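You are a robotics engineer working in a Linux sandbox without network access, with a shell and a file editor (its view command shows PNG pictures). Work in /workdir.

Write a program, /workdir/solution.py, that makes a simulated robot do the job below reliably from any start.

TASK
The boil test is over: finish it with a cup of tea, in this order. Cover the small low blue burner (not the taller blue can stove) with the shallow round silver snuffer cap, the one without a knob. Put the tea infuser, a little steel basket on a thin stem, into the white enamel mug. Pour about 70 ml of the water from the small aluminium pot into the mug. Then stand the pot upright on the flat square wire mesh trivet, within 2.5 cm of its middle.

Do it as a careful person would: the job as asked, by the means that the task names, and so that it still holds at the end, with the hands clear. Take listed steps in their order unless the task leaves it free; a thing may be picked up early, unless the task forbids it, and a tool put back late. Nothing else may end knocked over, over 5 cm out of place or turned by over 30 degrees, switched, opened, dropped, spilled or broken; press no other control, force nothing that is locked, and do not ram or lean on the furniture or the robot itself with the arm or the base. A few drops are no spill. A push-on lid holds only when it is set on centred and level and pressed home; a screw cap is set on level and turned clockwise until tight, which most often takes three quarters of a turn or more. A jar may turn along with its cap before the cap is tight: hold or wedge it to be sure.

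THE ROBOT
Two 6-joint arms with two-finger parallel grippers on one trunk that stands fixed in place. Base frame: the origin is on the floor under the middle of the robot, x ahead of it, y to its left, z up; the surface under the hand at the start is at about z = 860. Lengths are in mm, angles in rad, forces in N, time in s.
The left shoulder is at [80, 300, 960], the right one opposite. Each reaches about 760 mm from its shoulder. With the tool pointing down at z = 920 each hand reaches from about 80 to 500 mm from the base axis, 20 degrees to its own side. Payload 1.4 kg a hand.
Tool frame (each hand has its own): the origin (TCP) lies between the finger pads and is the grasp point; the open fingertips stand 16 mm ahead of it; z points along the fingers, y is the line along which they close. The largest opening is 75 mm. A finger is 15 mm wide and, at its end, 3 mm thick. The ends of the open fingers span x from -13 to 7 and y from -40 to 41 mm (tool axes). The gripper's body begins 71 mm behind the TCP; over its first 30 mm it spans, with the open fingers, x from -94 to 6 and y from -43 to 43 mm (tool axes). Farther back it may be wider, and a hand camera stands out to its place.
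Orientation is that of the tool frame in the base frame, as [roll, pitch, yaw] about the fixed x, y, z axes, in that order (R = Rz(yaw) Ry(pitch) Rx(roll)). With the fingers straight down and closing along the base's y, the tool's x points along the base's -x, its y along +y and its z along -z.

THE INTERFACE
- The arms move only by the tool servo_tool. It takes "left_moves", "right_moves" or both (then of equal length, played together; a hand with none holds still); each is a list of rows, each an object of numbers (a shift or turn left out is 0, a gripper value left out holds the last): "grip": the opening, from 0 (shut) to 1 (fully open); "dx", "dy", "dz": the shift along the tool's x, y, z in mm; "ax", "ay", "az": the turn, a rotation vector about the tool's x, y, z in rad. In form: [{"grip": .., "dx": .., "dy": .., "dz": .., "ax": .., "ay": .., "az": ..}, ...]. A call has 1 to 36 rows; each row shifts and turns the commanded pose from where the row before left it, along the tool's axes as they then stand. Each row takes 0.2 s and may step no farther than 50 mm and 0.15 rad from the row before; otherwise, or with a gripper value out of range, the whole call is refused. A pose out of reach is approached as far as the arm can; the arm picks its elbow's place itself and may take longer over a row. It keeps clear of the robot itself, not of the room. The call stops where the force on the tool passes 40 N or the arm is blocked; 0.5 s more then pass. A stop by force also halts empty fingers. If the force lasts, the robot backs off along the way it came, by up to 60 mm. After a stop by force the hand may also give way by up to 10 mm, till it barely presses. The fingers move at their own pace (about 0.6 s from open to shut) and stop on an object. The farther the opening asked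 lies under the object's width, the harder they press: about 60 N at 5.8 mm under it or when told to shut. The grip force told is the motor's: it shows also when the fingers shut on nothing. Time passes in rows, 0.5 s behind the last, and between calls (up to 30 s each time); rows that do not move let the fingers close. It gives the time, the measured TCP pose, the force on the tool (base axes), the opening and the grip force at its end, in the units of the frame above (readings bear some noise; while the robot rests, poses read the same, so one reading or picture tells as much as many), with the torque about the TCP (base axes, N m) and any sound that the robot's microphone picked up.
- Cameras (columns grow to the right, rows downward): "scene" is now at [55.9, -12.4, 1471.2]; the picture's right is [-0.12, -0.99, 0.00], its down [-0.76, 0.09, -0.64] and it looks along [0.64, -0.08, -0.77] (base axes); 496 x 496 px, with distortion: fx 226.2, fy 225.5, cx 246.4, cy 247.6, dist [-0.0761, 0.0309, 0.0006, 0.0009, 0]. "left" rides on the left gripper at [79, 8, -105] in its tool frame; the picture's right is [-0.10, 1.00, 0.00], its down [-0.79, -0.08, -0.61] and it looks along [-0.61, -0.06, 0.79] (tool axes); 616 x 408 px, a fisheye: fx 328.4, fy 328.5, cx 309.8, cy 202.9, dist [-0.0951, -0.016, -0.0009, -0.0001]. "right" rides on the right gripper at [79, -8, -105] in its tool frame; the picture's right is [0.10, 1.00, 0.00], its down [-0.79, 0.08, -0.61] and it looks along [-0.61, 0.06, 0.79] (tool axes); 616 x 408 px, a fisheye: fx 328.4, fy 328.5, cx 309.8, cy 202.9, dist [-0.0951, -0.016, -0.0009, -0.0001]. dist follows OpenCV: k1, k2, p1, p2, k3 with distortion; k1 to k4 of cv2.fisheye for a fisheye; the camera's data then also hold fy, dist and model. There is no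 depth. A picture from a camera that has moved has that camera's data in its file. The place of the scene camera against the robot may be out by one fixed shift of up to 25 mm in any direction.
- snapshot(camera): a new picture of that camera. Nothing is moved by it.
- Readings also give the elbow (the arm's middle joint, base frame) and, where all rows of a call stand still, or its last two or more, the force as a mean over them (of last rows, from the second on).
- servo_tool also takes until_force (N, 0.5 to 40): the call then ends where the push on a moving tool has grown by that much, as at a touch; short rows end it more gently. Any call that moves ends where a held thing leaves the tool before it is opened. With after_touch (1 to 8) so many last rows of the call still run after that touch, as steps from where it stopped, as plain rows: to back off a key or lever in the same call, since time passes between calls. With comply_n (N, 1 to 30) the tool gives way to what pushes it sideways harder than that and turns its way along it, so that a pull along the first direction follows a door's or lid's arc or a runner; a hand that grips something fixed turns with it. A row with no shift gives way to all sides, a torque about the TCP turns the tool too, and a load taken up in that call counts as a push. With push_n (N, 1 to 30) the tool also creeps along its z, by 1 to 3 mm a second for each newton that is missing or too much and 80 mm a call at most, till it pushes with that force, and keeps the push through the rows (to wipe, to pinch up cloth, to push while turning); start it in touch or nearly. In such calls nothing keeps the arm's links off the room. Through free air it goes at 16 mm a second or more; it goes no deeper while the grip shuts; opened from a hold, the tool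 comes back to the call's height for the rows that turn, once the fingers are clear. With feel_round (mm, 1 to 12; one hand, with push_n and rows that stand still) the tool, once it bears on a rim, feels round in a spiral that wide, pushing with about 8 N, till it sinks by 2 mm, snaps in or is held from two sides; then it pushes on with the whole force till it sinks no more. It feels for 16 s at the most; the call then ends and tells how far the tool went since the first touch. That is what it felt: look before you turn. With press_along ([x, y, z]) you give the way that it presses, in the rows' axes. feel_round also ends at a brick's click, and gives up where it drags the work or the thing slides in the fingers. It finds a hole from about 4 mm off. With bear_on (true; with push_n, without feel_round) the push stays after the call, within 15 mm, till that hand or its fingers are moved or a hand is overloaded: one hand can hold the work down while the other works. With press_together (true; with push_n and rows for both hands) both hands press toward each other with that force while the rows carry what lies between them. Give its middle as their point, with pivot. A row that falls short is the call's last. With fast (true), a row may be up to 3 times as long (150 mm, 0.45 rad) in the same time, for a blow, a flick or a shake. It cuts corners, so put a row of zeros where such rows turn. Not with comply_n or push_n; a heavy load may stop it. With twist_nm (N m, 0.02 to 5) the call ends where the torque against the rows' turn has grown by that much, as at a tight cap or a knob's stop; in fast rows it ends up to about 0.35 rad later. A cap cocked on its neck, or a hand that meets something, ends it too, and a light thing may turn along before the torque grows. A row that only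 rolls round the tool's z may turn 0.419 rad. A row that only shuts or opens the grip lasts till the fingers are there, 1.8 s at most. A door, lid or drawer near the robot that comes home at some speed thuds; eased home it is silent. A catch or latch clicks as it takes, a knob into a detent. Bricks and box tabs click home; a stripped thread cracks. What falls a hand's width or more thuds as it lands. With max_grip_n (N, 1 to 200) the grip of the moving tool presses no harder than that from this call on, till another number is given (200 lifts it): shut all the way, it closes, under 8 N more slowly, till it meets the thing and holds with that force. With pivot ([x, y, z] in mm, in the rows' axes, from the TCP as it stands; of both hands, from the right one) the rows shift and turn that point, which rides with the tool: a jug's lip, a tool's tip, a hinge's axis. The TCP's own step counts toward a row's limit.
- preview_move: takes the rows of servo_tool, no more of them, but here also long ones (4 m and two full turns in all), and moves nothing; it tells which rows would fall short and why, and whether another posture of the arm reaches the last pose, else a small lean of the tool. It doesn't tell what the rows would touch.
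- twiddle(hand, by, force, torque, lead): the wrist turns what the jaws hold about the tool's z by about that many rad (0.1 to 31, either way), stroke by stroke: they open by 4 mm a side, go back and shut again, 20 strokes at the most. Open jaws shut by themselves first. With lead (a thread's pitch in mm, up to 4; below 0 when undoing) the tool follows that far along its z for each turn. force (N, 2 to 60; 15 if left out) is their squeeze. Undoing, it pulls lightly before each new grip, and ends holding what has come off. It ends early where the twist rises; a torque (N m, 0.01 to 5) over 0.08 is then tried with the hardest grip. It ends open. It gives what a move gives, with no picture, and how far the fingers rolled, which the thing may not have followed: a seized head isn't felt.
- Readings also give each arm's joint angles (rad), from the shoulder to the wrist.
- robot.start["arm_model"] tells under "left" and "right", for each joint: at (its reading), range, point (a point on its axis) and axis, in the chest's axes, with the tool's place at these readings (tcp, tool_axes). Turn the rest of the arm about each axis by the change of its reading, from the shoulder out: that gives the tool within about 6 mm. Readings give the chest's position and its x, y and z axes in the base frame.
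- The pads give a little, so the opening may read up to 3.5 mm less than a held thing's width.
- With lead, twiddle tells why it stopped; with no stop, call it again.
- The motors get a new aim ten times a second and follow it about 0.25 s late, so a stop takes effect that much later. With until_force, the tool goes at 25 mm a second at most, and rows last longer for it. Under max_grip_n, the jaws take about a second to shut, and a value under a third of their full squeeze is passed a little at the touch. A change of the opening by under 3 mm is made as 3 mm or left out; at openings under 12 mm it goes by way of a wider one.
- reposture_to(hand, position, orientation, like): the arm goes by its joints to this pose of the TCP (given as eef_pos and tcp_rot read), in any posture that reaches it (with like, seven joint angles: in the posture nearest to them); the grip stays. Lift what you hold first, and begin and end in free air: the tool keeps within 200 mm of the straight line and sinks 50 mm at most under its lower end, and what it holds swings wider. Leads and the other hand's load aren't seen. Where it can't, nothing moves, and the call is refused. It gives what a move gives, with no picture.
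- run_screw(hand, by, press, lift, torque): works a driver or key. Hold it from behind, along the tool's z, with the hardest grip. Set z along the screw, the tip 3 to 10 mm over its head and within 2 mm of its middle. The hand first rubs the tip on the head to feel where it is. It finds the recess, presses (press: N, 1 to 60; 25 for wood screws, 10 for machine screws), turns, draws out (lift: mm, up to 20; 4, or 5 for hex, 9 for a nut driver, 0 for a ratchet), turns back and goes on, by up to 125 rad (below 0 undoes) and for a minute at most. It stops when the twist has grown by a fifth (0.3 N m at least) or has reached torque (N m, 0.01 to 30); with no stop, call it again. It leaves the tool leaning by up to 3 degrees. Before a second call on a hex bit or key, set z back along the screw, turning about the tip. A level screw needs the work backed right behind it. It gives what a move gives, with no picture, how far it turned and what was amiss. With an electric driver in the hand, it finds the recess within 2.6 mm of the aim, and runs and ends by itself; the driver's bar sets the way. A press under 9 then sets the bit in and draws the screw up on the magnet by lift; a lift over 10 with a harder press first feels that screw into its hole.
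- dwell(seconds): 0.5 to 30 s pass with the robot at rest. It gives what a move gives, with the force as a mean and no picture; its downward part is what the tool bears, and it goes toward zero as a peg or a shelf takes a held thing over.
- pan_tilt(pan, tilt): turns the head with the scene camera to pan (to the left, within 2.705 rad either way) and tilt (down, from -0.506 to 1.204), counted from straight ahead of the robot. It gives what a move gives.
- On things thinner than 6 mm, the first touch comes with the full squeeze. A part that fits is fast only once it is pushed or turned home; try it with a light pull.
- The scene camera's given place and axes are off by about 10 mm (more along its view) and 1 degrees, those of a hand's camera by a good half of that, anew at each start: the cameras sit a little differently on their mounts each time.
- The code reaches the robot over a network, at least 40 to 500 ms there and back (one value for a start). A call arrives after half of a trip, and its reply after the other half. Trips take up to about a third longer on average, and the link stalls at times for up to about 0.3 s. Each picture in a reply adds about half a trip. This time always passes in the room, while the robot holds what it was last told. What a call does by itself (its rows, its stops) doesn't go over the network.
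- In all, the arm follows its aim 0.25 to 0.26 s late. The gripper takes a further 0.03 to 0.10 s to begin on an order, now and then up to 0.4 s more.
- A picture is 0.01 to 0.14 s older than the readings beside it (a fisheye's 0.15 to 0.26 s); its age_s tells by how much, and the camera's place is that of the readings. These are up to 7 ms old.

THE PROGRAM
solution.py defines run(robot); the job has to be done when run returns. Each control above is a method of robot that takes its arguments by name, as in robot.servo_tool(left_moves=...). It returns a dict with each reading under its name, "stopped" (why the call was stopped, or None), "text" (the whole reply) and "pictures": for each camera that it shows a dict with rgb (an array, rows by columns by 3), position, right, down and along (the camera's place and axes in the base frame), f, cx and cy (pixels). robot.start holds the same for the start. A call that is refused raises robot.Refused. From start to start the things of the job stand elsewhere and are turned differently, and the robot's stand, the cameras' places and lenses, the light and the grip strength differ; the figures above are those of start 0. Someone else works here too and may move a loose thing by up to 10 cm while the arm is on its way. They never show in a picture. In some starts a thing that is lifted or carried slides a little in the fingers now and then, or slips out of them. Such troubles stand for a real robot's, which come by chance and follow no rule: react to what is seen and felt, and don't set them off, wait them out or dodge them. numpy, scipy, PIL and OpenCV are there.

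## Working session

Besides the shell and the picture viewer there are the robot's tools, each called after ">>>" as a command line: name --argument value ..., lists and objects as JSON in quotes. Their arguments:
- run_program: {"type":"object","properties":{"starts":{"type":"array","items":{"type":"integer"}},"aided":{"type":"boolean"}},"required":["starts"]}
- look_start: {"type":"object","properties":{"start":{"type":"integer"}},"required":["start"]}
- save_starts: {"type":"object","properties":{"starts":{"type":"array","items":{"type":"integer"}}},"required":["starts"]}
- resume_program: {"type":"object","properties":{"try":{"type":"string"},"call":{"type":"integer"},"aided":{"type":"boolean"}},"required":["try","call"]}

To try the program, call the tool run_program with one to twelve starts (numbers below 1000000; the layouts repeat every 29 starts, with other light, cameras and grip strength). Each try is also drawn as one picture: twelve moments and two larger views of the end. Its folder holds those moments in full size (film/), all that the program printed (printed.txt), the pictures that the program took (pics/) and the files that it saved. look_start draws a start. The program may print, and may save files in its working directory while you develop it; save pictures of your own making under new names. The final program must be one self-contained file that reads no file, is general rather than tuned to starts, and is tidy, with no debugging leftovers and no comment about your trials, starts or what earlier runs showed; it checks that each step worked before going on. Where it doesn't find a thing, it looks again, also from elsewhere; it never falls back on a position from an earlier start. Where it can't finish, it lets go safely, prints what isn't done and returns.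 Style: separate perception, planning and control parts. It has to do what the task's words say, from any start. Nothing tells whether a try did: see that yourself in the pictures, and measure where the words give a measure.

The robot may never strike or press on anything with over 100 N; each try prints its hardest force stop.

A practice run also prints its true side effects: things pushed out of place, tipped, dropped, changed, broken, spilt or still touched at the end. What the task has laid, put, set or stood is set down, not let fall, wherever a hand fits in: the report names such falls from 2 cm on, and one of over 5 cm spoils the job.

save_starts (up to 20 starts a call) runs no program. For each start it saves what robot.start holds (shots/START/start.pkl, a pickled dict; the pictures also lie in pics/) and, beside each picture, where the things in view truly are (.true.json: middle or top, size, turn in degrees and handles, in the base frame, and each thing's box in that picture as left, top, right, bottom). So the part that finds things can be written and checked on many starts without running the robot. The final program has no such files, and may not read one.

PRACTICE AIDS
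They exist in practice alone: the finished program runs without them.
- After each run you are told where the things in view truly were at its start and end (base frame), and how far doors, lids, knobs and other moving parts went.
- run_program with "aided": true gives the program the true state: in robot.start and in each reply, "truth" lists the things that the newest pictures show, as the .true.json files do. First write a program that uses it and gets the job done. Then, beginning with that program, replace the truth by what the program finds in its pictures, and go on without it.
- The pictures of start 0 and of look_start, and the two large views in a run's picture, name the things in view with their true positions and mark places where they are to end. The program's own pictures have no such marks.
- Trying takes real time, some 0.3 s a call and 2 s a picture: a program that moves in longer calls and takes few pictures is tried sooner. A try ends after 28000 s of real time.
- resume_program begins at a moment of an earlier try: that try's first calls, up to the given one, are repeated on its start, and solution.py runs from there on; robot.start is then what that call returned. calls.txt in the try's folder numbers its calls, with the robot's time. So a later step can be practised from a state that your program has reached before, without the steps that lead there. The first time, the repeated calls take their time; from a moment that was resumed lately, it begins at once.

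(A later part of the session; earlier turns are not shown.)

```bash
cd /workdir/dev && cat src/3_things.py
```

```text
# ======================================================================================
# Perception: the things of the job
# ======================================================================================

def ramp(value, zero, one):
    return np.clip((value - zero) / (one - zero), 0, 1)


def thin_dips(image):
    return cv2.morphologyEx(image, cv2.MORPH_BLACKHAT, np.ones((7, 7), np.uint8))


class Cues:
    """Colour classes and edge directions of a picture; the bench's wood is the reference for light and colour."""

    WOOD = np.array([1.26, 0.91, 0.83], np.float32)

    def __init__(self, rgb, wood):
        self.rgb = (rgb + 4) / (wood + 4) * self.WOOD
        r, g, b = np.moveaxis(blur(self.rgb, 0.7) + 0.05, -1, 0)
        light, redness = (r + g + b) / 3 - 0.05, np.log(r / g)
        grey = ramp(redness, 0.24, 0.12) * ramp(np.abs(np.log(b / g)), 0.35, 0.2)
        blue = ramp(np.log(b / np.maximum(r, g)), 0.15, 0.4)
        white = grey * ramp(light, 0.85, 1.15)
        self.classes = dict(
            blue=blue, grey=grey, dark=ramp(light, 0.8, 0.5), lit=ramp(light, 0.45, 0.75),
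            metal=grey * ramp(light, 0.4, 0.7), dull=ramp(light, 1.1, 0.8) * (1 - blue),
            line=ramp(np.log(blur(r, 3) / r), 0.02, 0.15) * ramp(np.log(b / g), -0.03, 0.06),
            wire=np.tanh((thin_dips(redness) + thin_dips(np.log(r)) * ramp(blur(white, 5), 0.5, 0.8)) / 0.15))
        self.fields = {}

    def edges(self, sigma):
        """The colour gradient's doubled angle as a vector, with its square as the third channel."""
        if sigma not in self.fields:
            gy, gx = np.gradient(np.log(blur(self.rgb, sigma) + 0.15), axis=(0, 1))
            gx, gy = (sigma * (2 * g - g.mean(-1, keepdims=True)) for g in (gx, gy))
            self.fields[sigma] = np.stack([gx * gx - gy * gy, 2 * gx * gy, gx * gx + gy * gy], -1).mean(-2)
        return self.fields[sigma]


def arc(radius, height, first=-180, last=180, pieces=24):
    """Points (radius, angle, height) round a thing's axis; angle 0 faces the camera, 90 degrees is its outline."""
    return np.column_stack(np.broadcast_arrays(radius, np.linspace(first, last, pieces + 1) * DEG, height))


def sides(radii, low, high, pieces=4):
    heights = np.linspace(low, high, pieces + 1)
    return [np.column_stack(np.broadcast_arrays(radii, angle * DEG, heights)) for angle in (-90, 90)]


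def loop(radius, reach, low, high):
    """The middle line (radius, height) of a handle."""
    angles = np.linspace(12, 168, 11) * DEG
    return np.column_stack([radius + reach * np.sin(angles), (low + high + (high - low) * np.cos(angles)) / 2]).tolist()


def facing(points, view, feet, axes):
    """Where such points lie for each supposed foot and axis of the thing."""
    axes = np.broadcast_to(axes, feet.shape)
    toward = view.pose.pos - feet
    toward -= axes * (toward * axes).sum(-1, keepdims=True)
    distance = np.linalg.norm(toward, axis=-1, keepdims=True) + 1e-6
    radius, angle, height = points.T
    angle = angle - np.sin(angle) * np.arcsin(np.minimum(radius / distance, 0.8))
    local = np.stack(np.broadcast_arrays(radius * np.cos(angle), radius * np.sin(angle), height), -1)
    return feet[:, None] + local @ np.stack([toward / distance, np.cross(axes, toward / distance), axes], 1)


def edges_along(view, lines, sigma, power=1.0):
    """For each piece of the lines: how well an edge of the view runs along it, and whether it is in sight."""
    pixels = view.project(lines)
    middle = (pixels[:, 1:] + pixels[:, :-1]) / 2
    dx, dy = np.moveaxis(unit(np.diff(pixels, axis=1) + 1e-9), -1, 0)
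    c, s, energy = np.moveaxis(sample(view.cues.edges(sigma), middle), -1, 0)
    return (c * (dy * dy - dx * dx) - 2 * s * dx * dy) / (energy + 0.012 ** 2) ** power, sample(view.clear, middle)


@dataclass(frozen=True, eq=False)
class Shape:
    """A round thing. Its pose is that of its foot, with z along its axis and x toward its handle."""

    name: str
    floor: float    # the height of what it stands on at first
    body: list      # cylinders (radius, from height, to height)
    lines: list     # the edges that it shows
    colours: list   # colour classes, each with the points that have it
    handle: list = ()  # its handle's middle line (radius, height)

    @property
    def radius(self):
        return self.body[0][0]

    @property
    def height(self):
        return self.body[-1][2]

    def outlines(self, view, pose):
        for radius, low, high in self.body:
            rings = facing(np.vstack([arc(radius, low), arc(radius, high)]), view, pose.pos[None], pose.z)
            yield cv2.convexHull(view.project(rings[0]).astype(np.float32))[:, 0]

    def in_sight(self, view, pose):
        return self.edge_fit(view, pose.pos[None], pose.z)[1][0]

    def colour_fit(self, view, feet, axes):
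        fit = 1.0
        for name, points in self.colours:
            pixels = view.project(facing(points, view, feet, axes))
            seen = sample(view.clear, pixels)
            share = ((sample(view.cues.classes[name], pixels) * seen).sum(1) + 0.3) / (seen.sum(1) + 0.6)
            fit = fit * (0.1 + 0.9 * share)
        return fit ** 0.5

    def edge_fit(self, view, feet, axes, sigma=1.0, power=1.0):
        parts = [edges_along(view, facing(line, view, feet, axes), sigma, power) for line in self.lines]
        along, seen = (np.hstack(part) for part in zip(*parts))
        return (along * seen).mean(1) / np.maximum(seen.mean(1), 0.75), seen.mean(1)

    def fit(self, views, feet, axes=UP):
        """The fit of each supposed foot and axis, over the views that show it."""
        axes = np.broadcast_to(axes, feet.shape)
        corners = np.vstack([*sides(self.radius, 0, self.height, 1), [0, 0, self.height / 2]])
        total, weight = np.zeros(len(feet)), np.zeros(len(feet))
        for view in views:
            sight = sample(view.clear, view.project(facing(corners, view, feet, axes))).mean(1) > 0.55
            if not sight.any():
                continue
            colour = np.zeros(len(feet))
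            colour[sight] = self.colour_fit(view, feet[sight], axes[sight])
            sigmas = view.edge_width(feet)
            for sigma in np.unique(sigmas[colour > 0.35]):
                some = (colour > 0.35) & (sigmas == sigma)
                total[some] += colour[some] * self.edge_fit(view, feet[some], axes[some], float(sigma))[0]
            weight += sight
        return total / np.maximum(weight, np.sqrt(len(views)))

    def find(self, views, centre, reach):
        """The fit and pose of the best standing place within reach of a centre."""
        span = np.arange(-reach, reach + 1, 3.5)
        feet = centre + lattice(span, span, [0])
        feet = feet[on_bench(feet)]
        foot, fit = climb(lambda f: self.fit(views, f), feet[self.fit(views, feet).argmax()], [2, 2, 0], 3)
        return fit, Pose(foot, np.eye(3))

    def pinpoint(self, view, pose, hinge=None):
        """The fit and pose that one close view gives near a supposed pose.

        A thing in the hand can't have moved along the hinge, the line between the pads, but may have tipped about it.
        """
        middle = pose.apply(UP * self.height / 2)
        ray = unit(middle - view.pose.pos)
        side = unit(np.cross(ray, pose.z)) if hinge is None else hinge
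        basis = np.array([side, np.cross(side, ray), ray])
        spacing = np.array([1, 1, 3, 0 if hinge is None else 3 * DEG])
        counts = (10, 10, 2, 0) if hinge is None else (2, 16, 5, 9)

        def placed(steps):
            axes = Rotation.from_rotvec(steps[:, 3:] * side).apply(pose.z)
            return middle + steps[:, :3] @ basis - axes * self.height / 2, axes

        def score(steps, sigma=0.8):
            surprise = np.linalg.norm(steps / [12, 12, 12, 12 * DEG], axis=1) ** 2
            return self.edge_fit(view, *placed(steps), sigma, 0.75)[0] * (1 - 0.2 * surprise / (1 + surprise))

        grid = lattice(*(np.arange(-n, n + 1) for n in counts)) * spacing
        starts = [np.zeros(4), *grid[score(grid, 1.5).argsort()[-6:]]]
        best, _ = max((climb(score, start, spacing / 2, 3) for start in starts), key=lambda one: one[1])
        feet, axes = placed(best[None])
        fit = self.colour_fit(view, feet, axes) * self.edge_fit(view, feet, axes, 1.5)[0]
        return fit[0], Pose(feet[0], turn(best[3] * side) @ pose.R)

    def with_handle(self, views, pose):
        """The pose turned to where the views show the handle, or to where they can't see it."""
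        bearings = np.arange(-180, 180, 3) * DEG
        radius, height = np.transpose(self.handle)
        lines = pose.pos + heading(bearings)[:, None] * radius[:, None] + height[:, None] * UP
        evidence = np.zeros(len(bearings))
        for view in views:
            along, seen = edges_along(view, lines, float(view.edge_width(pose.pos)))
            beside = edges_along(view.without(*self.outlines(view, pose), margin=1), lines, 1.0)[1]
            in_front = heading(bearings) @ (view.pose.pos - pose.pos) > 1.5 * self.radius
            evidence += ((along - 0.15) * np.where(in_front[:, None], seen, beside)).mean(1)
        self.__dict__['ev'] = evidence  #DEV
        return Pose(pose.pos, turn(UP * bearings[gaussian_filter1d(evidence, 1.5, mode="wrap").argmax()]))


class Mesh:
    """The trivet, a flat square of crossed wires."""

    name, floor, radius, height = "trivet", BENCH_Z, 40.0, 2.0
    body = handle = ()
    WIRES = np.linspace(-38, 38, 7)
    CELL = 1.5

    def outlines(self, view, pose):
        return []

    def in_sight(self, view, pose):
        return sample(view.clear, view.project(pose.apply(lattice(self.WIRES, self.WIRES, [1])))).mean()

    def pattern(self, yaw):
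        span = np.arange(-60, 61, self.CELL)
        local = (level_grid(span, span, 0) @ turn(UP * yaw))[..., :2]
        off_wire = np.abs(local[..., None] - self.WIRES).min((-1, -2))
        wires = (np.exp(-(off_wire / 1.5) ** 2) * (np.abs(local).max(-1) < 40)).astype(np.float32)
        return wires - blur(wires, 4)

    def find(self, views, centre, reach):
        span = np.arange(-reach - 60, reach + 61, self.CELL)
        grid = level_grid(centre[0] + span, centre[1] + span, BENCH_Z + 1)
        total, weight = np.zeros((2, len(span), len(span)), np.float32)
        for view in views:
            pixels = view.project(grid)
            seen = sample(view.clear, pixels) * on_bench(grid) * (300 / np.linalg.norm(grid - view.pose.pos, axis=-1)) ** 4
            total += sample(view.cues.classes["wire"], pixels) * seen
            weight += seen
        wires, seen = total / (weight + 1e-6), (weight > 1e-3).astype(np.float32)
        wires = (wires - blur(wires, 4) / (blur(seen, 4) + 1e-6)) * seen
        spread = np.sqrt(cv2.boxFilter(wires ** 2 + 0.03 ** 2, -1, (65, 65), normalize=False))[40:-40, 40:-40]
        found = []
        for yaw in np.arange(0, 90, 2.5) * DEG:
            pattern = self.pattern(yaw)
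            shown = cv2.matchTemplate(seen + 0.1, pattern ** 2, cv2.TM_CCORR)
            fits = cv2.matchTemplate(wires, pattern, cv2.TM_CCORR) / spread / np.sqrt(shown)
            _, fit, _, (j, i) = cv2.minMaxLoc(fits)
            found.append((fit, Pose(grid[i + 40, j + 40] - UP, turn(UP * yaw))))
        return max(found, key=lambda one: one[0])


CAP = Shape("snuffer cap", SHEET_Z, [(32.3, 0, 19)],
            [arc(31.3, 19, 95, 265, 12), arc(30.3, 19, -85, 85, 10), arc(31.8, 0, -85, 85, 12), *sides(32.3, 2, 16, 5)],
            [("metal", np.vstack([arc(r, 18, pieces=6)[1:] for r in (10, 24)]))])
BURNER = Shape("burner", SHEET_Z, [(24.5, 0, 22)],
               [arc(24.2, 17.5, 95, 265, 10), arc(24.2, 16.5, -85, 85, 10), arc(24.1, 0.8, -85, 85, 10), *sides(24.2, 2, 16, 10)],
               [("blue", np.vstack([arc(24.2, z, -60, 60, 4) for z in (6, 11)])), ("dull", arc(19.5, 18.5, pieces=10)[1:]),
                ("lit", np.vstack([arc(34, 0, -90, 90, 4), arc(32, 22, 100, 260, 6)]))])
POT = Shape("pot", SHEET_Z, [(34, 0, 20), (33, 20, 58.7)],
            [arc(32.6, 58.5, 95, 265, 12), arc(31.3, 58.2, -90, 90, 10), arc(31, 54.7, -80, 80, 6),
             arc(33.3, 0.3, -85, 85, 14), *sides(np.linspace(33.9, 30.7, 8), 5, 50, 7)],
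            [("metal", arc(32, 58, pieces=12)[1:]), ("grey", arc(29, 52, 120, 240, 6)), ("dull", arc(29, 50, 120, 240, 6))],
            loop(31.5, 18, 16, 43.5))
MUG = Shape("mug", BENCH_Z, [(43, 0, 80)],
            [arc(43, 78.5), arc(39.5, 78.5), arc(39.5, 1.5, -85, 85, 12), *sides(40.6, 8, 72, 6)],
            [("grey", arc(33, 78.5, 60, 300, 8)), ("line", arc(41.4, 78.5, pieces=16)[1:])],
            loop(41, 32, 24, 78))
INFUSER = Shape("infuser", BENCH_Z, [(14.5, 0, 32), (2, 32, 83), (5, 83, 105)],
                [arc(14.5, 31.5, pieces=12), arc(13.8, 0.5, -80, 80, 5), *sides(14, 3, 28, 3), *sides(4.8, 85, 103, 4),
                 *sides(1.8, 45, 80, 4)],
                [("dark", sides(0, 88, 101, 3)[0]), ("grey", sides(0, 88, 101, 3)[0]),
                 ("metal", arc(9, 33, -130, 130, 6)), ("lit", np.vstack(sides(11, 60, 100, 3)))])
TRIVET = Mesh()


class Water:
    """The water in the pot, whose bore narrows from the floor to the neck."""

    FLOOR, LIP = 1.5, np.array([31.5, 58.3])
    HEAD = 5.8  # how high the water still stands over the lip when its flow dies down

    @staticmethod
    def bore(height):
        return np.interp(height, [5, 52], [33.0, 29.8])

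    @classmethod
    def below(cls, level, tilt=0.0):
        """The volume under a surface that stands this high over the pot's foot."""
        heights = np.arange(cls.FLOOR + 0.025, cls.LIP[1], 0.05)
        bore = cls.bore(heights)
        dry = np.clip((heights * np.cos(tilt) - level) / (bore * np.sin(tilt) + 1e-9), -1, 1)
        return (bore ** 2 * (np.arccos(dry) - dry * np.sqrt(1 - dry ** 2))).sum() * 0.05 / 1000

    @classmethod
    def kept(cls, tilt, head):
        """The most that the pot holds at a tilt."""
        return cls.below(cls.LIP @ [-np.sin(tilt), np.cos(tilt)] + head, tilt)

    @classmethod
    def tilt_keeping(cls, volume, head=HEAD):
        ends = 0, 95 * DEG
        volume = np.clip(volume, cls.kept(ends[1], head), cls.kept(ends[0], head))
        return brentq(lambda tilt: cls.kept(tilt, head) - volume, *ends)

    @classmethod
    def measure(cls, view, pose):
        """How clearly the water's edge shows on the pot's far wall, and the volume that its height gives."""
        heights = np.arange(cls.FLOOR, 54, 0.25)
        wall = np.vstack([facing(arc(cls.bore(h), h, 110, 250, 40), view, pose.pos[None], UP) for h in heights])
        rays = view.pose.pos - wall
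        at_rim = wall + rays * (cls.LIP[1] - heights)[:, None, None] / rays[..., 2:]
        pixels = view.project(wall)
        seen = sample(view.clear, pixels) * (apart(at_rim, pose.pos) < cls.LIP[0] - 3.5)
        light = sample(np.log(view.cues.rgb.mean(-1)), pixels)
        both = seen[:-8] * seen[8:]
        step = (np.tanh((light[:-8] - light[8:]) / 0.15) * both).sum(1) / (both.sum(1) + 5)
        view.prof = heights[4:-4], step  #DEV
        return step.max(), cls.below(heights[4 + step.argmax()])


class World:
    """Where the things were last seen."""

    FAINT, SEEN, SURE = 0.22, 0.3, 0.45

    def __init__(self):
        self.at, self.joined, self.doubtful = {}, {}, set()

    def join(self, inner, outer):
        """From now on the inner thing goes wherever the outer one is seen."""
        self.joined[inner] = outer

    def loose(self):
        return [shape for shape in self.at if shape not in self.joined]

    def move(self, shape, pose):
        for inner, outer in self.joined.items():
            if outer is shape:
                self.at[inner] = self.at[inner].shifted((pose.pos - self.at[shape].pos) * [1, 1, 0])
        self.at[shape] = pose

    def in_sight(self, shape, view):
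        return shape.in_sight(self.unhidden(view, shape), self.at[shape])

    def unhidden(self, view, shape):
        """The view without what stands in front of the thing."""
        def distance(one):
            return np.linalg.norm(self.at[one].apply(UP * one.height) - view.pose.pos)

        nearer = [other for other in self.at if distance(other) < distance(shape)]
        return view.without(*(outline for other in nearer for outline in other.outlines(view, self.at[other])), margin=1)

    def search(self, shape, views):
        """Looks for the thing all over the bench."""
        fit, pose = shape.find(views, np.array([560, 0, shape.floor]), 460)
        print(f"  search {shape.name} {fit:.2f}", pose.pos)  #DEV
        if fit > self.FAINT:
            self.move(shape, shape.with_handle(views, pose) if shape.handle else pose)
        return fit > self.FAINT

    def track(self, shape, view, sight=0.6):
        """Looks for the thing at its place, and round about if it should show there but doesn't; tells if it shows."""
        last = self.at[shape]
        centre = last.pos
        view = self.unhidden(view, shape)
        if shape.in_sight(view, last) < sight:
            return False
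        fit, pose = shape.find([view], centre, 14)
        note = f"{fit:.2f}"  #DEV
        if fit < self.SURE:
            other_fit, other = shape.find([view], centre, 126)
            note += f" sight {shape.in_sight(view, last):.1f} wide {other_fit:.2f}"  #DEV
            if other_fit > max(self.SURE, 1.6 * fit) and shape.in_sight(view, other) > sight + 0.1:
                fit, pose = other_fit, other
        DEV.tracks.append(f"{shape.name[:3]} {note} {(pose.pos - centre)[:2].round().astype(int)}")  #DEV
        shift, ray = pose.pos - centre, unit(view.pose.pos - centre)
        moved = np.linalg.norm(np.cross(shift, ray)) > 10 or np.linalg.norm(shift) > 25
        from_above = ray[2] > 0.45 and apart(view.pose.pos, centre) < 300
        if fit < self.SEEN or moved:
            self.doubtful.add(shape)
        if fit > self.SEEN and (moved and fit > self.SURE or from_above):
            self.move(shape, Pose(pose.pos, pose.R if shape is TRIVET else last.R))
        return fit > self.SEEN
```

```bash
cd /workdir/dev && cat src/4_kin.py src/5_plan.py src/6_arm.py
```

```text
# ======================================================================================
# Planning: the arm
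# ======================================================================================

TOOL_DOWN = np.diag([-1.0, 1.0, -1.0])


def tool_axes(yaw, lean, roll=0.0):
    """Fingers down, then leaned toward the heading yaw; without roll they close along a level line."""
    return turn(UP * yaw) @ turn([0, -lean, 0]) @ TOOL_DOWN @ turn(UP * roll)


class Kinematics:
    """One arm: a turret, three parallel joints and a two-joint wrist."""

    JOINTS = [0, 1, 3, 4, 5, 6]
    LINK_WEIGHTS = np.array([0, 14, 10, 4.5, 4, 7])
    # Joint offsets, sag per N m, backlash, turn of the camera's mount, shift of the arm's foot.
    ERROR_SPREADS = np.r_[DEG * np.array([2, 1.2, 2, 2, 2, 2, 0.15, 0.3, 0.6, 1] + [0.12] * 6 + [0.5] * 3), 1, 1, 2]

    def __init__(self, model, chest):
        self.at, self.range, self.axis = (np.array(model[k])[self.JOINTS] for k in ("at", "range", "axis"))
        self.point = p = np.array(model["point"])[self.JOINTS] + chest
        self.tool = Pose(np.array(model["tcp"]) + chest, turn(turn_vector(np.transpose(model["tool_axes"]))))
        wrist = p[4] + self.axis[4] * np.dot(p[5] - p[4], self.axis[4])
        self.wrist = self.tool.inverse().apply(wrist)
        self.base = np.array([p[0][0], p[0][1], p[1][2]])
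        self.offset, self.upper, self.fore, self.link = np.linalg.norm(np.diff([self.base, *p[1:4], wrist], axis=0), axis=1)
        self.kink = self.at[2] - np.arccos(unit(p[2] - p[1]) @ unit(p[3] - p[2]))
        self.sign = np.sign(self.axis[0][2])

    def chain(self, q):
        """The joints' points and axes, and the tool's pose."""
        points, axes = np.vstack([self.point, self.tool.pos]), np.vstack([self.axis, self.tool.R.T])
        for i in range(6):
            T = turn(axes[i] * (q[i] - self.at[i]))
            points[i + 1:] = (points[i + 1:] - points[i]) @ T.T + points[i]
            axes[i + 1:] = axes[i + 1:] @ T.T
        return points[:6], axes[:6], Pose(points[6], axes[6:].T)

    def forward(self, q):
        return self.chain(q)[2]

    def inverse(self, tool):
        """The joint angles for a pose, and how much reach is then left."""
        w = tool.apply(self.wrist) - self.base
        yaw = bearing(w)
        M = turn(-yaw * UP) @ tool.R @ TOOL_DOWN
        pitch, side, roll = np.arctan2(M[0, 2], M[2, 2]), -np.arcsin(M[1, 2]), np.arctan2(M[1, 0], M[1, 1])
        out = np.hypot(w[0], w[1]) - self.offset + self.link * np.sin(pitch)
        up = w[2] + self.link * np.cos(pitch)
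        span = np.hypot(out, up)
        bend = np.arccos(np.clip((span ** 2 - self.upper ** 2 - self.fore ** 2) / (2 * self.upper * self.fore), -1, 1))
        shoulder = np.arctan2(out, up) - np.arctan2(self.fore * np.sin(bend), self.upper + self.fore * np.cos(bend))
        elbow, s = bend + self.kink, self.sign
        q = np.array([s * yaw, shoulder, elbow, np.pi + pitch - shoulder - elbow, np.pi / 2 - s * side, -s * roll])
        return q, self.upper + self.fore - span

    def error_basis(self, q, slack, point):
        """How each unknown of the arm's error shifts and turns a point of the hand."""
        points, axes, tool = self.chain(q)
        middles = (points + np.vstack([points[1:], tool.pos])) / 2
        moments = [np.cross(middles[i:] - points[i], -UP).T @ self.LINK_WEIGHTS[i:] @ axes[i] / 1000 for i in range(6)]
        joints = np.vstack([np.cross(axes, point - points).T, axes.T])
        mount = np.vstack([np.cross(tool.R.T, point - tool.pos).T, tool.R])
        return np.hstack([joints, (joints * moments)[:, 1:5], joints * slack, mount, np.eye(6)[:, :3]])


class ArmModel:
    """An arm's kinematics together with what the bench map knows of its errors."""

    SPARE_REACH = 5.0

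    def __init__(self, side, kinematics, bench):
        self.side, self.kin, self.bench = side, kinematics, bench
        self.mount = None

    def error(self, q, point, slack=0.0):
        return self.bench.error(self.side, self.kin.error_basis(q, slack, point))

    def as_read(self, tool, slack=0.0):
        """What the arm reads when its tool truly has this pose."""
        read = tool
        for _ in range(2):
            read = tool + -self.error(self.kin.inverse(read)[0], read.pos, slack)
        return read

    def reaches(self, tool):
        def leeway(pose):
            q, spare = self.kin.inverse(pose)
            low, high = self.kin.range.T
            return min(spare, 150 * np.minimum(q - low, high - q).min()) - self.SPARE_REACH

        rough = leeway(tool)
        return (rough if abs(rough) > 30 else leeway(self.as_read(tool))) > 0

    def outward(self, place):
        return bearing(place - self.kin.base)

    def easy_pose(self, place, lean=0.0, swing=0.0, roll=0.0):
        """A pose at this place that leans no more than asked for, or than it must."""
        for needed in np.arange(lean, 80 * DEG, 2 * DEG):
            tool = Pose(np.asarray(place, float), tool_axes(self.outward(place) + swing, needed, roll))
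            if self.reaches(tool):
                return tool
        return None


# ======================================================================================
# Planning: grasps, paths and the pour
# ======================================================================================

@dataclass(frozen=True)
class Load:
    """A thing in the hand, with its pose in tool axes."""

    shape: Shape
    pose: Pose

    def tool_for(self, thing):
        return thing @ self.pose.inverse()


@lru_cache(maxsize=None)
def hand_balls(gap):
    """Balls (x, y, z, radius) in tool axes that cover the fingers, the gripper, the wrist and the camera."""
    finger = np.array([[1, 2, 11, 6], [-2, 3, 0, 8], [-6, 4, -16, 13], [-4, 8, -38, 14], [-28, 5, -36, 14], [-4, 12, -62, 16]])
    body = [[x, y, -88, 25] for x in (-15, -45, -72) for y in (-25, 25)] + [[-44, 0, z, 40] for z in (-130, -170)]
    camera = [[83, -7, -112, 14], [83, 7, -112, 14], [68, 0, -135, 12], [50, 0, -150, 12], [25, 0, -160, 12]]
    return np.vstack([(finger + [0, gap / 2, 0, 0]) * [1, side, 1, 1] for side in (-1, 1)] + [body, camera])


@lru_cache(maxsize=None)
def thing_balls(shape):
    """Balls in the thing's own axes that cover its wall and its handle."""
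    wall = [[*(heading(angle) * (radius - 2) + UP * height), 2]
            for radius, low, high in shape.body
            for height in np.linspace(low + 2, high - 2, int((high - low) / 8) + 1)
            for angle in np.linspace(0, 2 * np.pi, int(radius * 0.8), endpoint=False)]
    return np.array(wall + [[radius, 0, height, 5] for radius, height in shape.handle])


def posts(shape, pose):
    """Upright cylinders (x, y, top, radius) that cover a thing."""
    tipped = np.sqrt(max(1 - pose.z[2] ** 2, 0))
    body = [[*(pose.apply(UP * height) + UP * radius * tipped), radius]
            for radius, low, high in shape.body for height in np.linspace(high, low, 1 + int(tipped * (high - low) / 6))]
    return body + [[*pose.apply([radius, 0, height + 3]), 9] for radius, height in shape.handle[1:6:2]]


class Planner:
    """Chooses poses and paths that an arm reaches and that keep clear of the things on the bench."""

    TRAVEL_Z = BENCH_Z + 125
    ROOMS = (24, 13, 5)
    SWINGS = np.arange(-70, 71, 5) * DEG
    APPROACH = 42.0
    LENS = np.array([79.0, 0.0, -105.0])

    def __init__(self, model, things, ignore=()):
        self.model, self.things = model, things
        self.posts = np.array([post for shape, pose in things.items() if shape not in ignore for post in posts(shape, pose)]
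                              + [[0, 0, 0, 0]])

    def ignoring(self, *shapes):
        return Planner(self.model, self.things, shapes)

    @staticmethod
    def balls(tool, load=None, hand=True):
        parts = [(tool, hand_balls(OPENING))] if hand else []
        if load:
            parts.append((tool @ load.pose, thing_balls(load.shape)))
        return np.vstack([pose.apply(balls[:, :3]) for pose, balls in parts]), np.hstack([balls[:, 3] for _, balls in parts])

    def beside_posts(self, centres):
        return np.maximum(apart(centres[:, None], self.posts[:, :3]) - self.posts[:, 3], 0)

    def room(self, tool, load=None):
        """The clearance of the hand and its load from the things; the camera needs less from the flat bench."""
        centres, radii = self.balls(tool, load)
        gaps = np.hypot(self.beside_posts(centres), np.maximum(centres[:, 2:] - self.posts[:, 2], 0)).min(1) - radii
        return min(gaps.min(), 2.5 * (tool.apply(self.LENS)[2] - 14 - SHEET_Z))

    def lift_for_room(self, tool, load, room):
        centres, radii = self.balls(tool, load)
        overlap = (radii[:, None] + room) ** 2 - self.beside_posts(centres) ** 2
        return np.where(overlap > 0, self.posts[:, 2] + np.sqrt(np.abs(overlap)) - centres[:, 2:], 0).max()

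    def lowest(self, tool, load=None):
        centres, radii = self.balls(tool, load)
        return (centres[:, 2] - radii).min()

    def drawn_in(self, tool):
        """The pose, or the nearest one toward or away from the shoulder that is within reach."""
        outward = heading(self.model.outward(tool.pos))
        for back in sorted(np.arange(-60, 200, 4), key=abs):
            if self.model.reaches(tool.shifted(-back * outward)):
                return tool.shifted(-back * outward)
        return None

    def way_up(self, tool, load=None, height=TRAVEL_Z):
        """Poses from this one upward, as far as the arm gets, till all of the hand and its load is at a height."""
        rise = height - self.lowest(tool, load)
        way = [tool]
        for step in np.linspace(0, rise, int(np.ceil(max(rise, 0) / 20)) + 1)[1:]:
            way.append(self.drawn_in(tool.shifted(UP * step)) or way[-1])
        return way

    def clear(self, way, load, room):
        """Whether the straight stretches between the poses are within reach and have so much room."""
        for start, end in zip(way, way[1:]):
            step = end - start
            count = int(np.linalg.norm(step[:3]) / 15 + np.linalg.norm(step[3:]) / 0.1) + 1
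            for tool in (start + step * part for part in np.arange(1, count + 1) / count):
                if self.room(tool, load) < room or not self.model.reaches(tool):
                    return False
        return True

    def route(self, start, end, load):
        """A way to carry a load without tipping it: up no higher than is needed, across, and down."""
        at_ends = min(self.room(start, load), self.room(end, load)) - 1
        for height in self.TRAVEL_Z + np.array([-75, -45, -20, 0, 20]):
            up, down = self.way_up(start, load, height), self.way_up(end, load, height)[::-1]
            across = [up[-1], down[0]]
            room = min([self.ROOMS[0]] + [self.room(tool, load) - 1 for tool in across])
            if room > self.ROOMS[-1] and self.clear(across, load, room) and self.clear(up + down, load, min(at_ends, 5)):
                return (up + down)[1:]
        return None

    def high_route(self, start, end, load):
        return self.way_up(start, load)[1:] + self.way_up(end, load)[::-1]

    def viewpoint(self, place, radius=45.0, swing=0.0):
        """A pose from which the camera sees a place from close by and from above."""
        yaw = self.model.outward(place) + swing
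        choices = product(np.arange(190, 450, 20), np.arange(30, 58, 3) * DEG)
        for distance, elevation in sorted(choices, key=lambda choice: choice[0] - 8 * choice[1] / DEG):
            axes = tool_axes(yaw, 84 * DEG - elevation - np.arctan(radius / distance))
            camera = place + distance * (UP * np.sin(elevation) - heading(yaw) * np.cos(elevation))
            tool = Pose(camera - axes @ self.model.mount.pos, axes)
            if self.lowest(tool) > BENCH_Z + 65 and self.room(tool) > self.ROOMS[0] and self.model.reaches(tool):
                return tool
        return None

    def backed_off(self, tool):
        return self.drawn_in(tool.shifted(-self.APPROACH * tool.z))

    def approachable(self, tool, room):
        """Whether the empty hand can come down to a pose and leave it again."""
        if self.room(tool) < room or not self.model.reaches(tool):
            return False
        back = self.backed_off(tool)
        return back is not None and all(self.room(pose) >= room for pose in self.way_up(back))

    def lookout(self, tool, load, target):
        """A pose above and behind this one from which the hand's camera sees the target's top past the load."""
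        def slopes(points):
            x, _, z = (points - self.model.mount.pos).T
            return x / np.maximum(z, 1)

        top = self.things[target].pos + UP * target.height + heading(np.arange(12) * 30 * DEG) * target.radius
        hidden = -0.5 if load.shape is INFUSER else slopes(load.pose.apply(thing_balls(load.shape)[:, :3])).max()
        choices = []
        for lift, back in product(np.arange(0, 121, 20), np.arange(0, 201, 20)):
            pose = tool.shifted(UP * lift - np.cross(tool.R[:, 1], UP) * back)
            if self.room(pose, load) > self.ROOMS[1] - 5 * (lift + back == 0) and self.model.reaches(pose):
                seen = slopes(pose.inverse().apply(top))
                choices.append((((seen > hidden + 0.02) & (seen < -0.06)).mean() - (lift + back) / 600, pose))
        return max(choices, key=lambda choice: choice[0], default=(0, tool))[1]

    def grasps(self, shape, holds):
        """All ways to take a thing across its diameter, each with its cost."""
        thing, style = self.things[shape], GRASP_STYLES[shape]
        outward = self.model.outward(thing.pos)
        for swing, lean, (pad, height, extra) in product(self.SWINGS, np.arange(*style.leans, 2) * DEG, holds):
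            axes = tool_axes(outward + swing, lean)
            cost = extra + abs(lean / DEG - style.best_lean) + 0.25 * abs(swing) / DEG
            if shape.handle and height < shape.handle[0][1] + 12:
                off_handle = np.arccos(min(abs(axes[:, 1] @ thing.R[:, 0]), 1)) / DEG
                if off_handle < 33:
                    continue
                cost += max(48 - off_handle, 0)
            yield cost, Pose(thing.apply(UP * height) - axes @ pad, axes)

    def setting(self, load, foot, room):
        """The tool's pose for standing the load at a place."""
        stood = load.tool_for(Pose(np.zeros(3), np.eye(3)))
        facing_out = self.model.outward(foot) - bearing(np.cross(stood.R[:, 1], UP))
        planner = self.ignoring(load.shape, *(shape for shape, pose in self.things.items() if apart(pose.pos, foot) < 25))
        for swing in sorted(self.SWINGS, key=abs):
            tool = Pose(foot, turn(UP * (facing_out + swing))) @ stood
            if self.model.reaches(tool.shifted(UP * GRASP_STYLES[load.shape].descent)) and planner.approachable(tool, room):
                return tool
        return None

    def best_setting(self, load, foot):
        return next(filter(None, (self.setting(load, foot, room) for room in self.ROOMS)), None)

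    def free_places(self, shape):
        """Places nearer to the robot where the thing could stand for a while, the handiest first."""
        here = self.things[shape].pos
        feet = lattice(np.arange(400, max(here[0] - 50, 520), 20), np.arange(-160, 161, 20), [BENCH_Z])
        others = self.ignoring(shape).beside_posts(feet).min(1)
        room = np.minimum(others, apart(feet, self.things[TRIVET].pos) - 25) - shape.radius
        cost = (0.2 * np.abs(feet[:, 1]) if shape is INFUSER else 0.5 * apart(feet, here)) - np.minimum(others, 110)
        return [feet[i] for i in cost.argsort() if room[i] > 30 and apart(feet[i], here) > 45]

    def pours(self, load, last_tilt):
        """The pours that the arm can do with the pot held so, the best first."""
        mug, infuser = self.things[MUG].pos, self.things[INFUSER].apply(UP * 100)
        stood = load.tool_for(Pose(np.zeros(3), np.eye(3)))
        hand_yaw, outward = bearing(np.cross(stood.R[:, 1], UP)), self.model.outward(mug)
        choices = []
        for swing, aside in product(self.SWINGS[::2], np.arange(-55, 56, 11) * DEG):
            pour = Pour(self, load, turn(UP * (outward + swing - hand_yaw)), heading(outward + swing + aside))
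            off_handle = abs(wrap(hand_yaw + aside)) / DEG
            off_stream = min(apart(infuser, mug + pour.way * along) for along in (-25, -10, 5, 20))
            cost = (np.interp(off_handle, [25, 60], [100, 0]) + np.interp(off_stream, [5, 16], [50, 0])
                    + 0.2 * abs(swing) / DEG + 0.2 * abs(abs(aside) / DEG - 35))
            choices.append((cost, pour))
        for _, pour in sorted(choices, key=lambda choice: choice[0]):
            if all(self.model.reaches(pour.tool(tilt)) for tilt in np.linspace(last_tilt + 3 * DEG, 0, 6)):
                yield pour


@dataclass(frozen=True)
class Pour:
    """The pot tips toward a level direction; its lip, and its lowest edge where drips run to, stay over the mug."""

    planner: Planner
    load: Load
    upright: np.ndarray
    way: np.ndarray

    STEP = 2.4 * DEG

    def tool(self, tilt, ahead=16.0):
        """The tool's pose at a tilt, with the lip so far past the mug's middle."""
        tipping = turn(np.cross(UP, self.way) * tilt)
        lip = self.planner.things[MUG].pos + UP * MUG.height + self.way * ahead
        pot = Pose(lip - tipping @ (self.way * Water.LIP[0] + UP * Water.LIP[1]), tipping @ self.upright)
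        tool = self.load.tool_for(pot)
        return tool.shifted(UP * self.planner.lift_for_room(tool, self.load, 10))

    def stroke(self, first, last):
        """A pose for each row: brisk enough for the stream to leave the lip, farther ahead while it dies down, and back."""
        tilts = np.linspace(first, last, min(int((last - first) / self.STEP) + 2, 26))[1:]
        return ([self.tool(tilt) for tilt in tilts] + [self.tool(last, ahead) for ahead in (17, 19, 21, 23, 23, 23, 23)]
                + [self.tool(last - back * DEG, 23) for back in (5, 12, 19, 25)])


@dataclass(frozen=True)
class GraspStyle:
    leans: tuple      # range of the hand's lean, in degrees
    best_lean: float
    force: float
    gaps: tuple       # range of the opening when the thing is held
    descent: float    # how far it comes straight down to its goal
    holds: list       # each a point of the pads, the height on the thing's axis that it goes to, and a cost
    far_holds: list   # more of them, which reach farther but serve only to bring the thing closer


GRASP_STYLES = {
    CAP: GraspStyle((20, 60), 38, 20, (56, 68), 28, [([-1, 0, 7], 14.5, 0), ([-2, 0, 11], 14, 8)], [([0, 0, 12], 19, 20)]),
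    INFUSER: GraspStyle((14, 58), 28, 25, (4, 14), 88, [([-1, 0, 6], 95, 0)], []),
    POT: GraspStyle((36, 76), 46, 60, (56, 69), 20, [([-1, 0, 3], 43, 0), ([-2, 0, 7], 45, 8)], [([0, 0, 11], 59, 25)]),
}


def choose_grasp(planners, shape, usable, far=False):
    """The planner and pose of the roomiest and cheapest grasp with which the rest of the step can be done."""
    holds = GRASP_STYLES[shape].holds + GRASP_STYLES[shape].far_holds * far
    choices = [(cost, planner, tool) for planner in (one.ignoring(shape) for one in planners)
               for cost, tool in planner.grasps(shape, holds) if planner.model.kin.inverse(tool)[1] > -25]
    verdicts = {}
    for room, (cost, planner, tool) in product(Planner.ROOMS, sorted(choices, key=lambda choice: choice[0])):
        load = Load(shape, tool.inverse() @ planner.things[shape])
        kind = (room, planner, *load.pose.pos.round(1))
        if verdicts.get(kind, True) and planner.approachable(tool, room):
            verdicts[kind] = usable(planner, load, room)
            if verdicts[kind]:
                DEV.plan = (room, round(cost))  #DEV
                return planner, tool
    return None


# ======================================================================================
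# Control: one arm
# ======================================================================================

class Arm:
    """Moves one hand to true poses and takes its pictures."""

    BACKLASH = 0.12 * DEG
    MM_WORTH = np.array([1, 1, 1, 80, 80, 80])
    JIGGLE = np.outer([2, -2, 1.5, -1, 0], UP)

    def __init__(self, robot, model):
        self.robot, self.model, self.side, self.kin = robot, model, model.side, model.kin
        self.sign = 1 if self.side == "left" else -1
        self.q, self.slack, self.sag, self.load = self.kin.at, np.zeros(6), np.zeros(6), None
        self.note(robot.start)
        self.command = self.read

    def note(self, reply):
        def reading(name):
            return np.array(reply[f"{self.side}_{name}"], float)

        self.read = Pose(reading("eef_pos"), Rotation.from_euler("xyz", reading("tcp_rot")).as_matrix())
        self.gap = float(reading("finger_gap"))
        self.stopped = reply["stopped"] or ("it fell short" if "out of reach" in reply["text"] else None)
        q = self.kin.inverse(self.read)[0]
        self.q, self.slack = q, np.clip(self.slack + (q - self.q) / self.BACKLASH, -1, 1)
        self.reply = reply  #DEV

    @property
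    def pose(self):
        return self.read + self.model.error(self.q, self.read.pos, self.slack)

    def play(self, commands, grip=None, **options):
        """Sends a list of commanded poses, one for each 0.2 s."""
        for first in range(0, len(commands), 36):
            rows = []
            for command in commands[first:first + 36]:
                step = self.command.inverse() @ command
                rows.append(dict(zip(("dx", "dy", "dz", "ax", "ay", "az"), map(float, [*step.pos, *turn_vector(step.R)]))))
                self.command = command
            if grip is not None:
                rows[0]["grip"] = float(np.clip(grip / OPENING, 0, 1))
            self.note(self.robot.servo_tool(**{f"{self.side}_moves": rows}, **options))
            DEV.lag.append((self.side, [self.kin.inverse(c)[0] for c in commands[first:first + 36]], self.q, DEV.t, bool(self.load), DEV.calls, (self.command - self.read)[:3], self.read.pos))  #DEV
            if self.stopped:
                print("  STOP", DEV.calls, self.side, self.pose.pos.round(1), self.reply["text"][:400])  #DEV
                self.command = self.read
                raise Setback(f"the {self.side} arm stopped: {self.stopped}")

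    @staticmethod
    def stretch(start, end, speed):
        way = end - start
        rows = int(max(np.linalg.norm(way[:3]), 300 * np.linalg.norm(way[3:])) / (0.2 * speed)) + 1
        return [start + way * part for part in np.arange(1, rows + 1) / rows]

    def aim(self, pose):
        """The command that brings the tool to a true pose."""
        return self.model.as_read(pose, self.slack) + self.sag

    def follow(self, poses, speed=130.0):
        """Moves through true poses in straight lines; the speed is in mm/s."""
        self.sag[2] = max(self.sag[2], 0)
        commands = [self.command]
        for pose in poses:
            commands += self.stretch(commands[-1], self.aim(pose), speed)
        self.play(commands[1:])

    def swing_to(self, pose, speed=150.0):
        """Moves to a true pose by the joints, which keeps the way within reach."""
        self.sag = np.zeros(6)
        goal = self.aim(pose)
        rows = int(1.2 * len(self.stretch(self.command, goal, speed))) + 2
        between = np.linspace(self.kin.inverse(self.command)[0], self.kin.inverse(goal)[0], rows)[1:-1]
        self.play([self.kin.forward(q) for q in between] + [goal])

    def correction(self, pose):
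        """The part of the way to a pose that small turns of the joints can make up."""
        J = self.kin.error_basis(self.q, 0, self.read.pos)[:, :6] * self.MM_WORTH[:, None]
        turns = np.linalg.solve(J.T @ J + 45 ** 2 * np.eye(6), J.T @ ((pose - self.pose) * self.MM_WORTH))
        return J @ turns / self.MM_WORTH

    def settle(self, pose, within=2.0, tries=7, speed=50.0):
        """Eases to a true pose and works off the joints' sag there; gives the distance that is left.

        Each move ends with a fading jiggle, which keeps the joints from sticking.
        """
        unsagged = self.model.as_read(pose, self.slack)
        for tried in range(tries):
            if tried:
                self.sag = np.clip(self.sag + self.correction(pose), -20 / self.MM_WORTH, 20 / self.MM_WORTH)
            goal = unsagged + self.sag
            self.play(self.stretch(self.command, goal, speed) + [goal.shifted(shift) for shift in self.JIGGLE])
            DEV.offs.append((pose - self.pose)[:3].round(1))  #DEV
            if np.linalg.norm(self.correction(pose) * self.MM_WORTH) < within:
                break
        print("   settle", *[o[2] for o in DEV.offs[:-1]], DEV.offs[-1], round(np.linalg.norm((pose - self.pose)[3:]) / DEG, 1), "sag", self.sag[2].round(1)); DEV.offs.clear()  #DEV
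        return np.linalg.norm(pose.pos - self.pose.pos)

    def grip(self, gap, force=None):
        self.play([self.command] * 2, grip=gap, **({"max_grip_n": force} if force else {}))

    def picture(self):
        self.play([self.command])
        return View(self.side, self.robot.snapshot(camera=self.side)["pictures"][self.side])

    def look(self):
        """A view with the fingers masked and the pose that the arm's model gives."""
        view = self.picture()
        view.pose = view.read = self.read @ self.model.mount
        view = view.without(*(view.project(self.read.apply(shape)) for shape in [PALM_OUTLINE, *finger_outlines(self.gap)]))
        view.error_basis = self.kin.error_basis(self.q, self.slack, view.read.pos)
        self.model.bench.expect(view)
        DEV.view(view, self)  #DEV
        return self.model.bench.balance(view)
```

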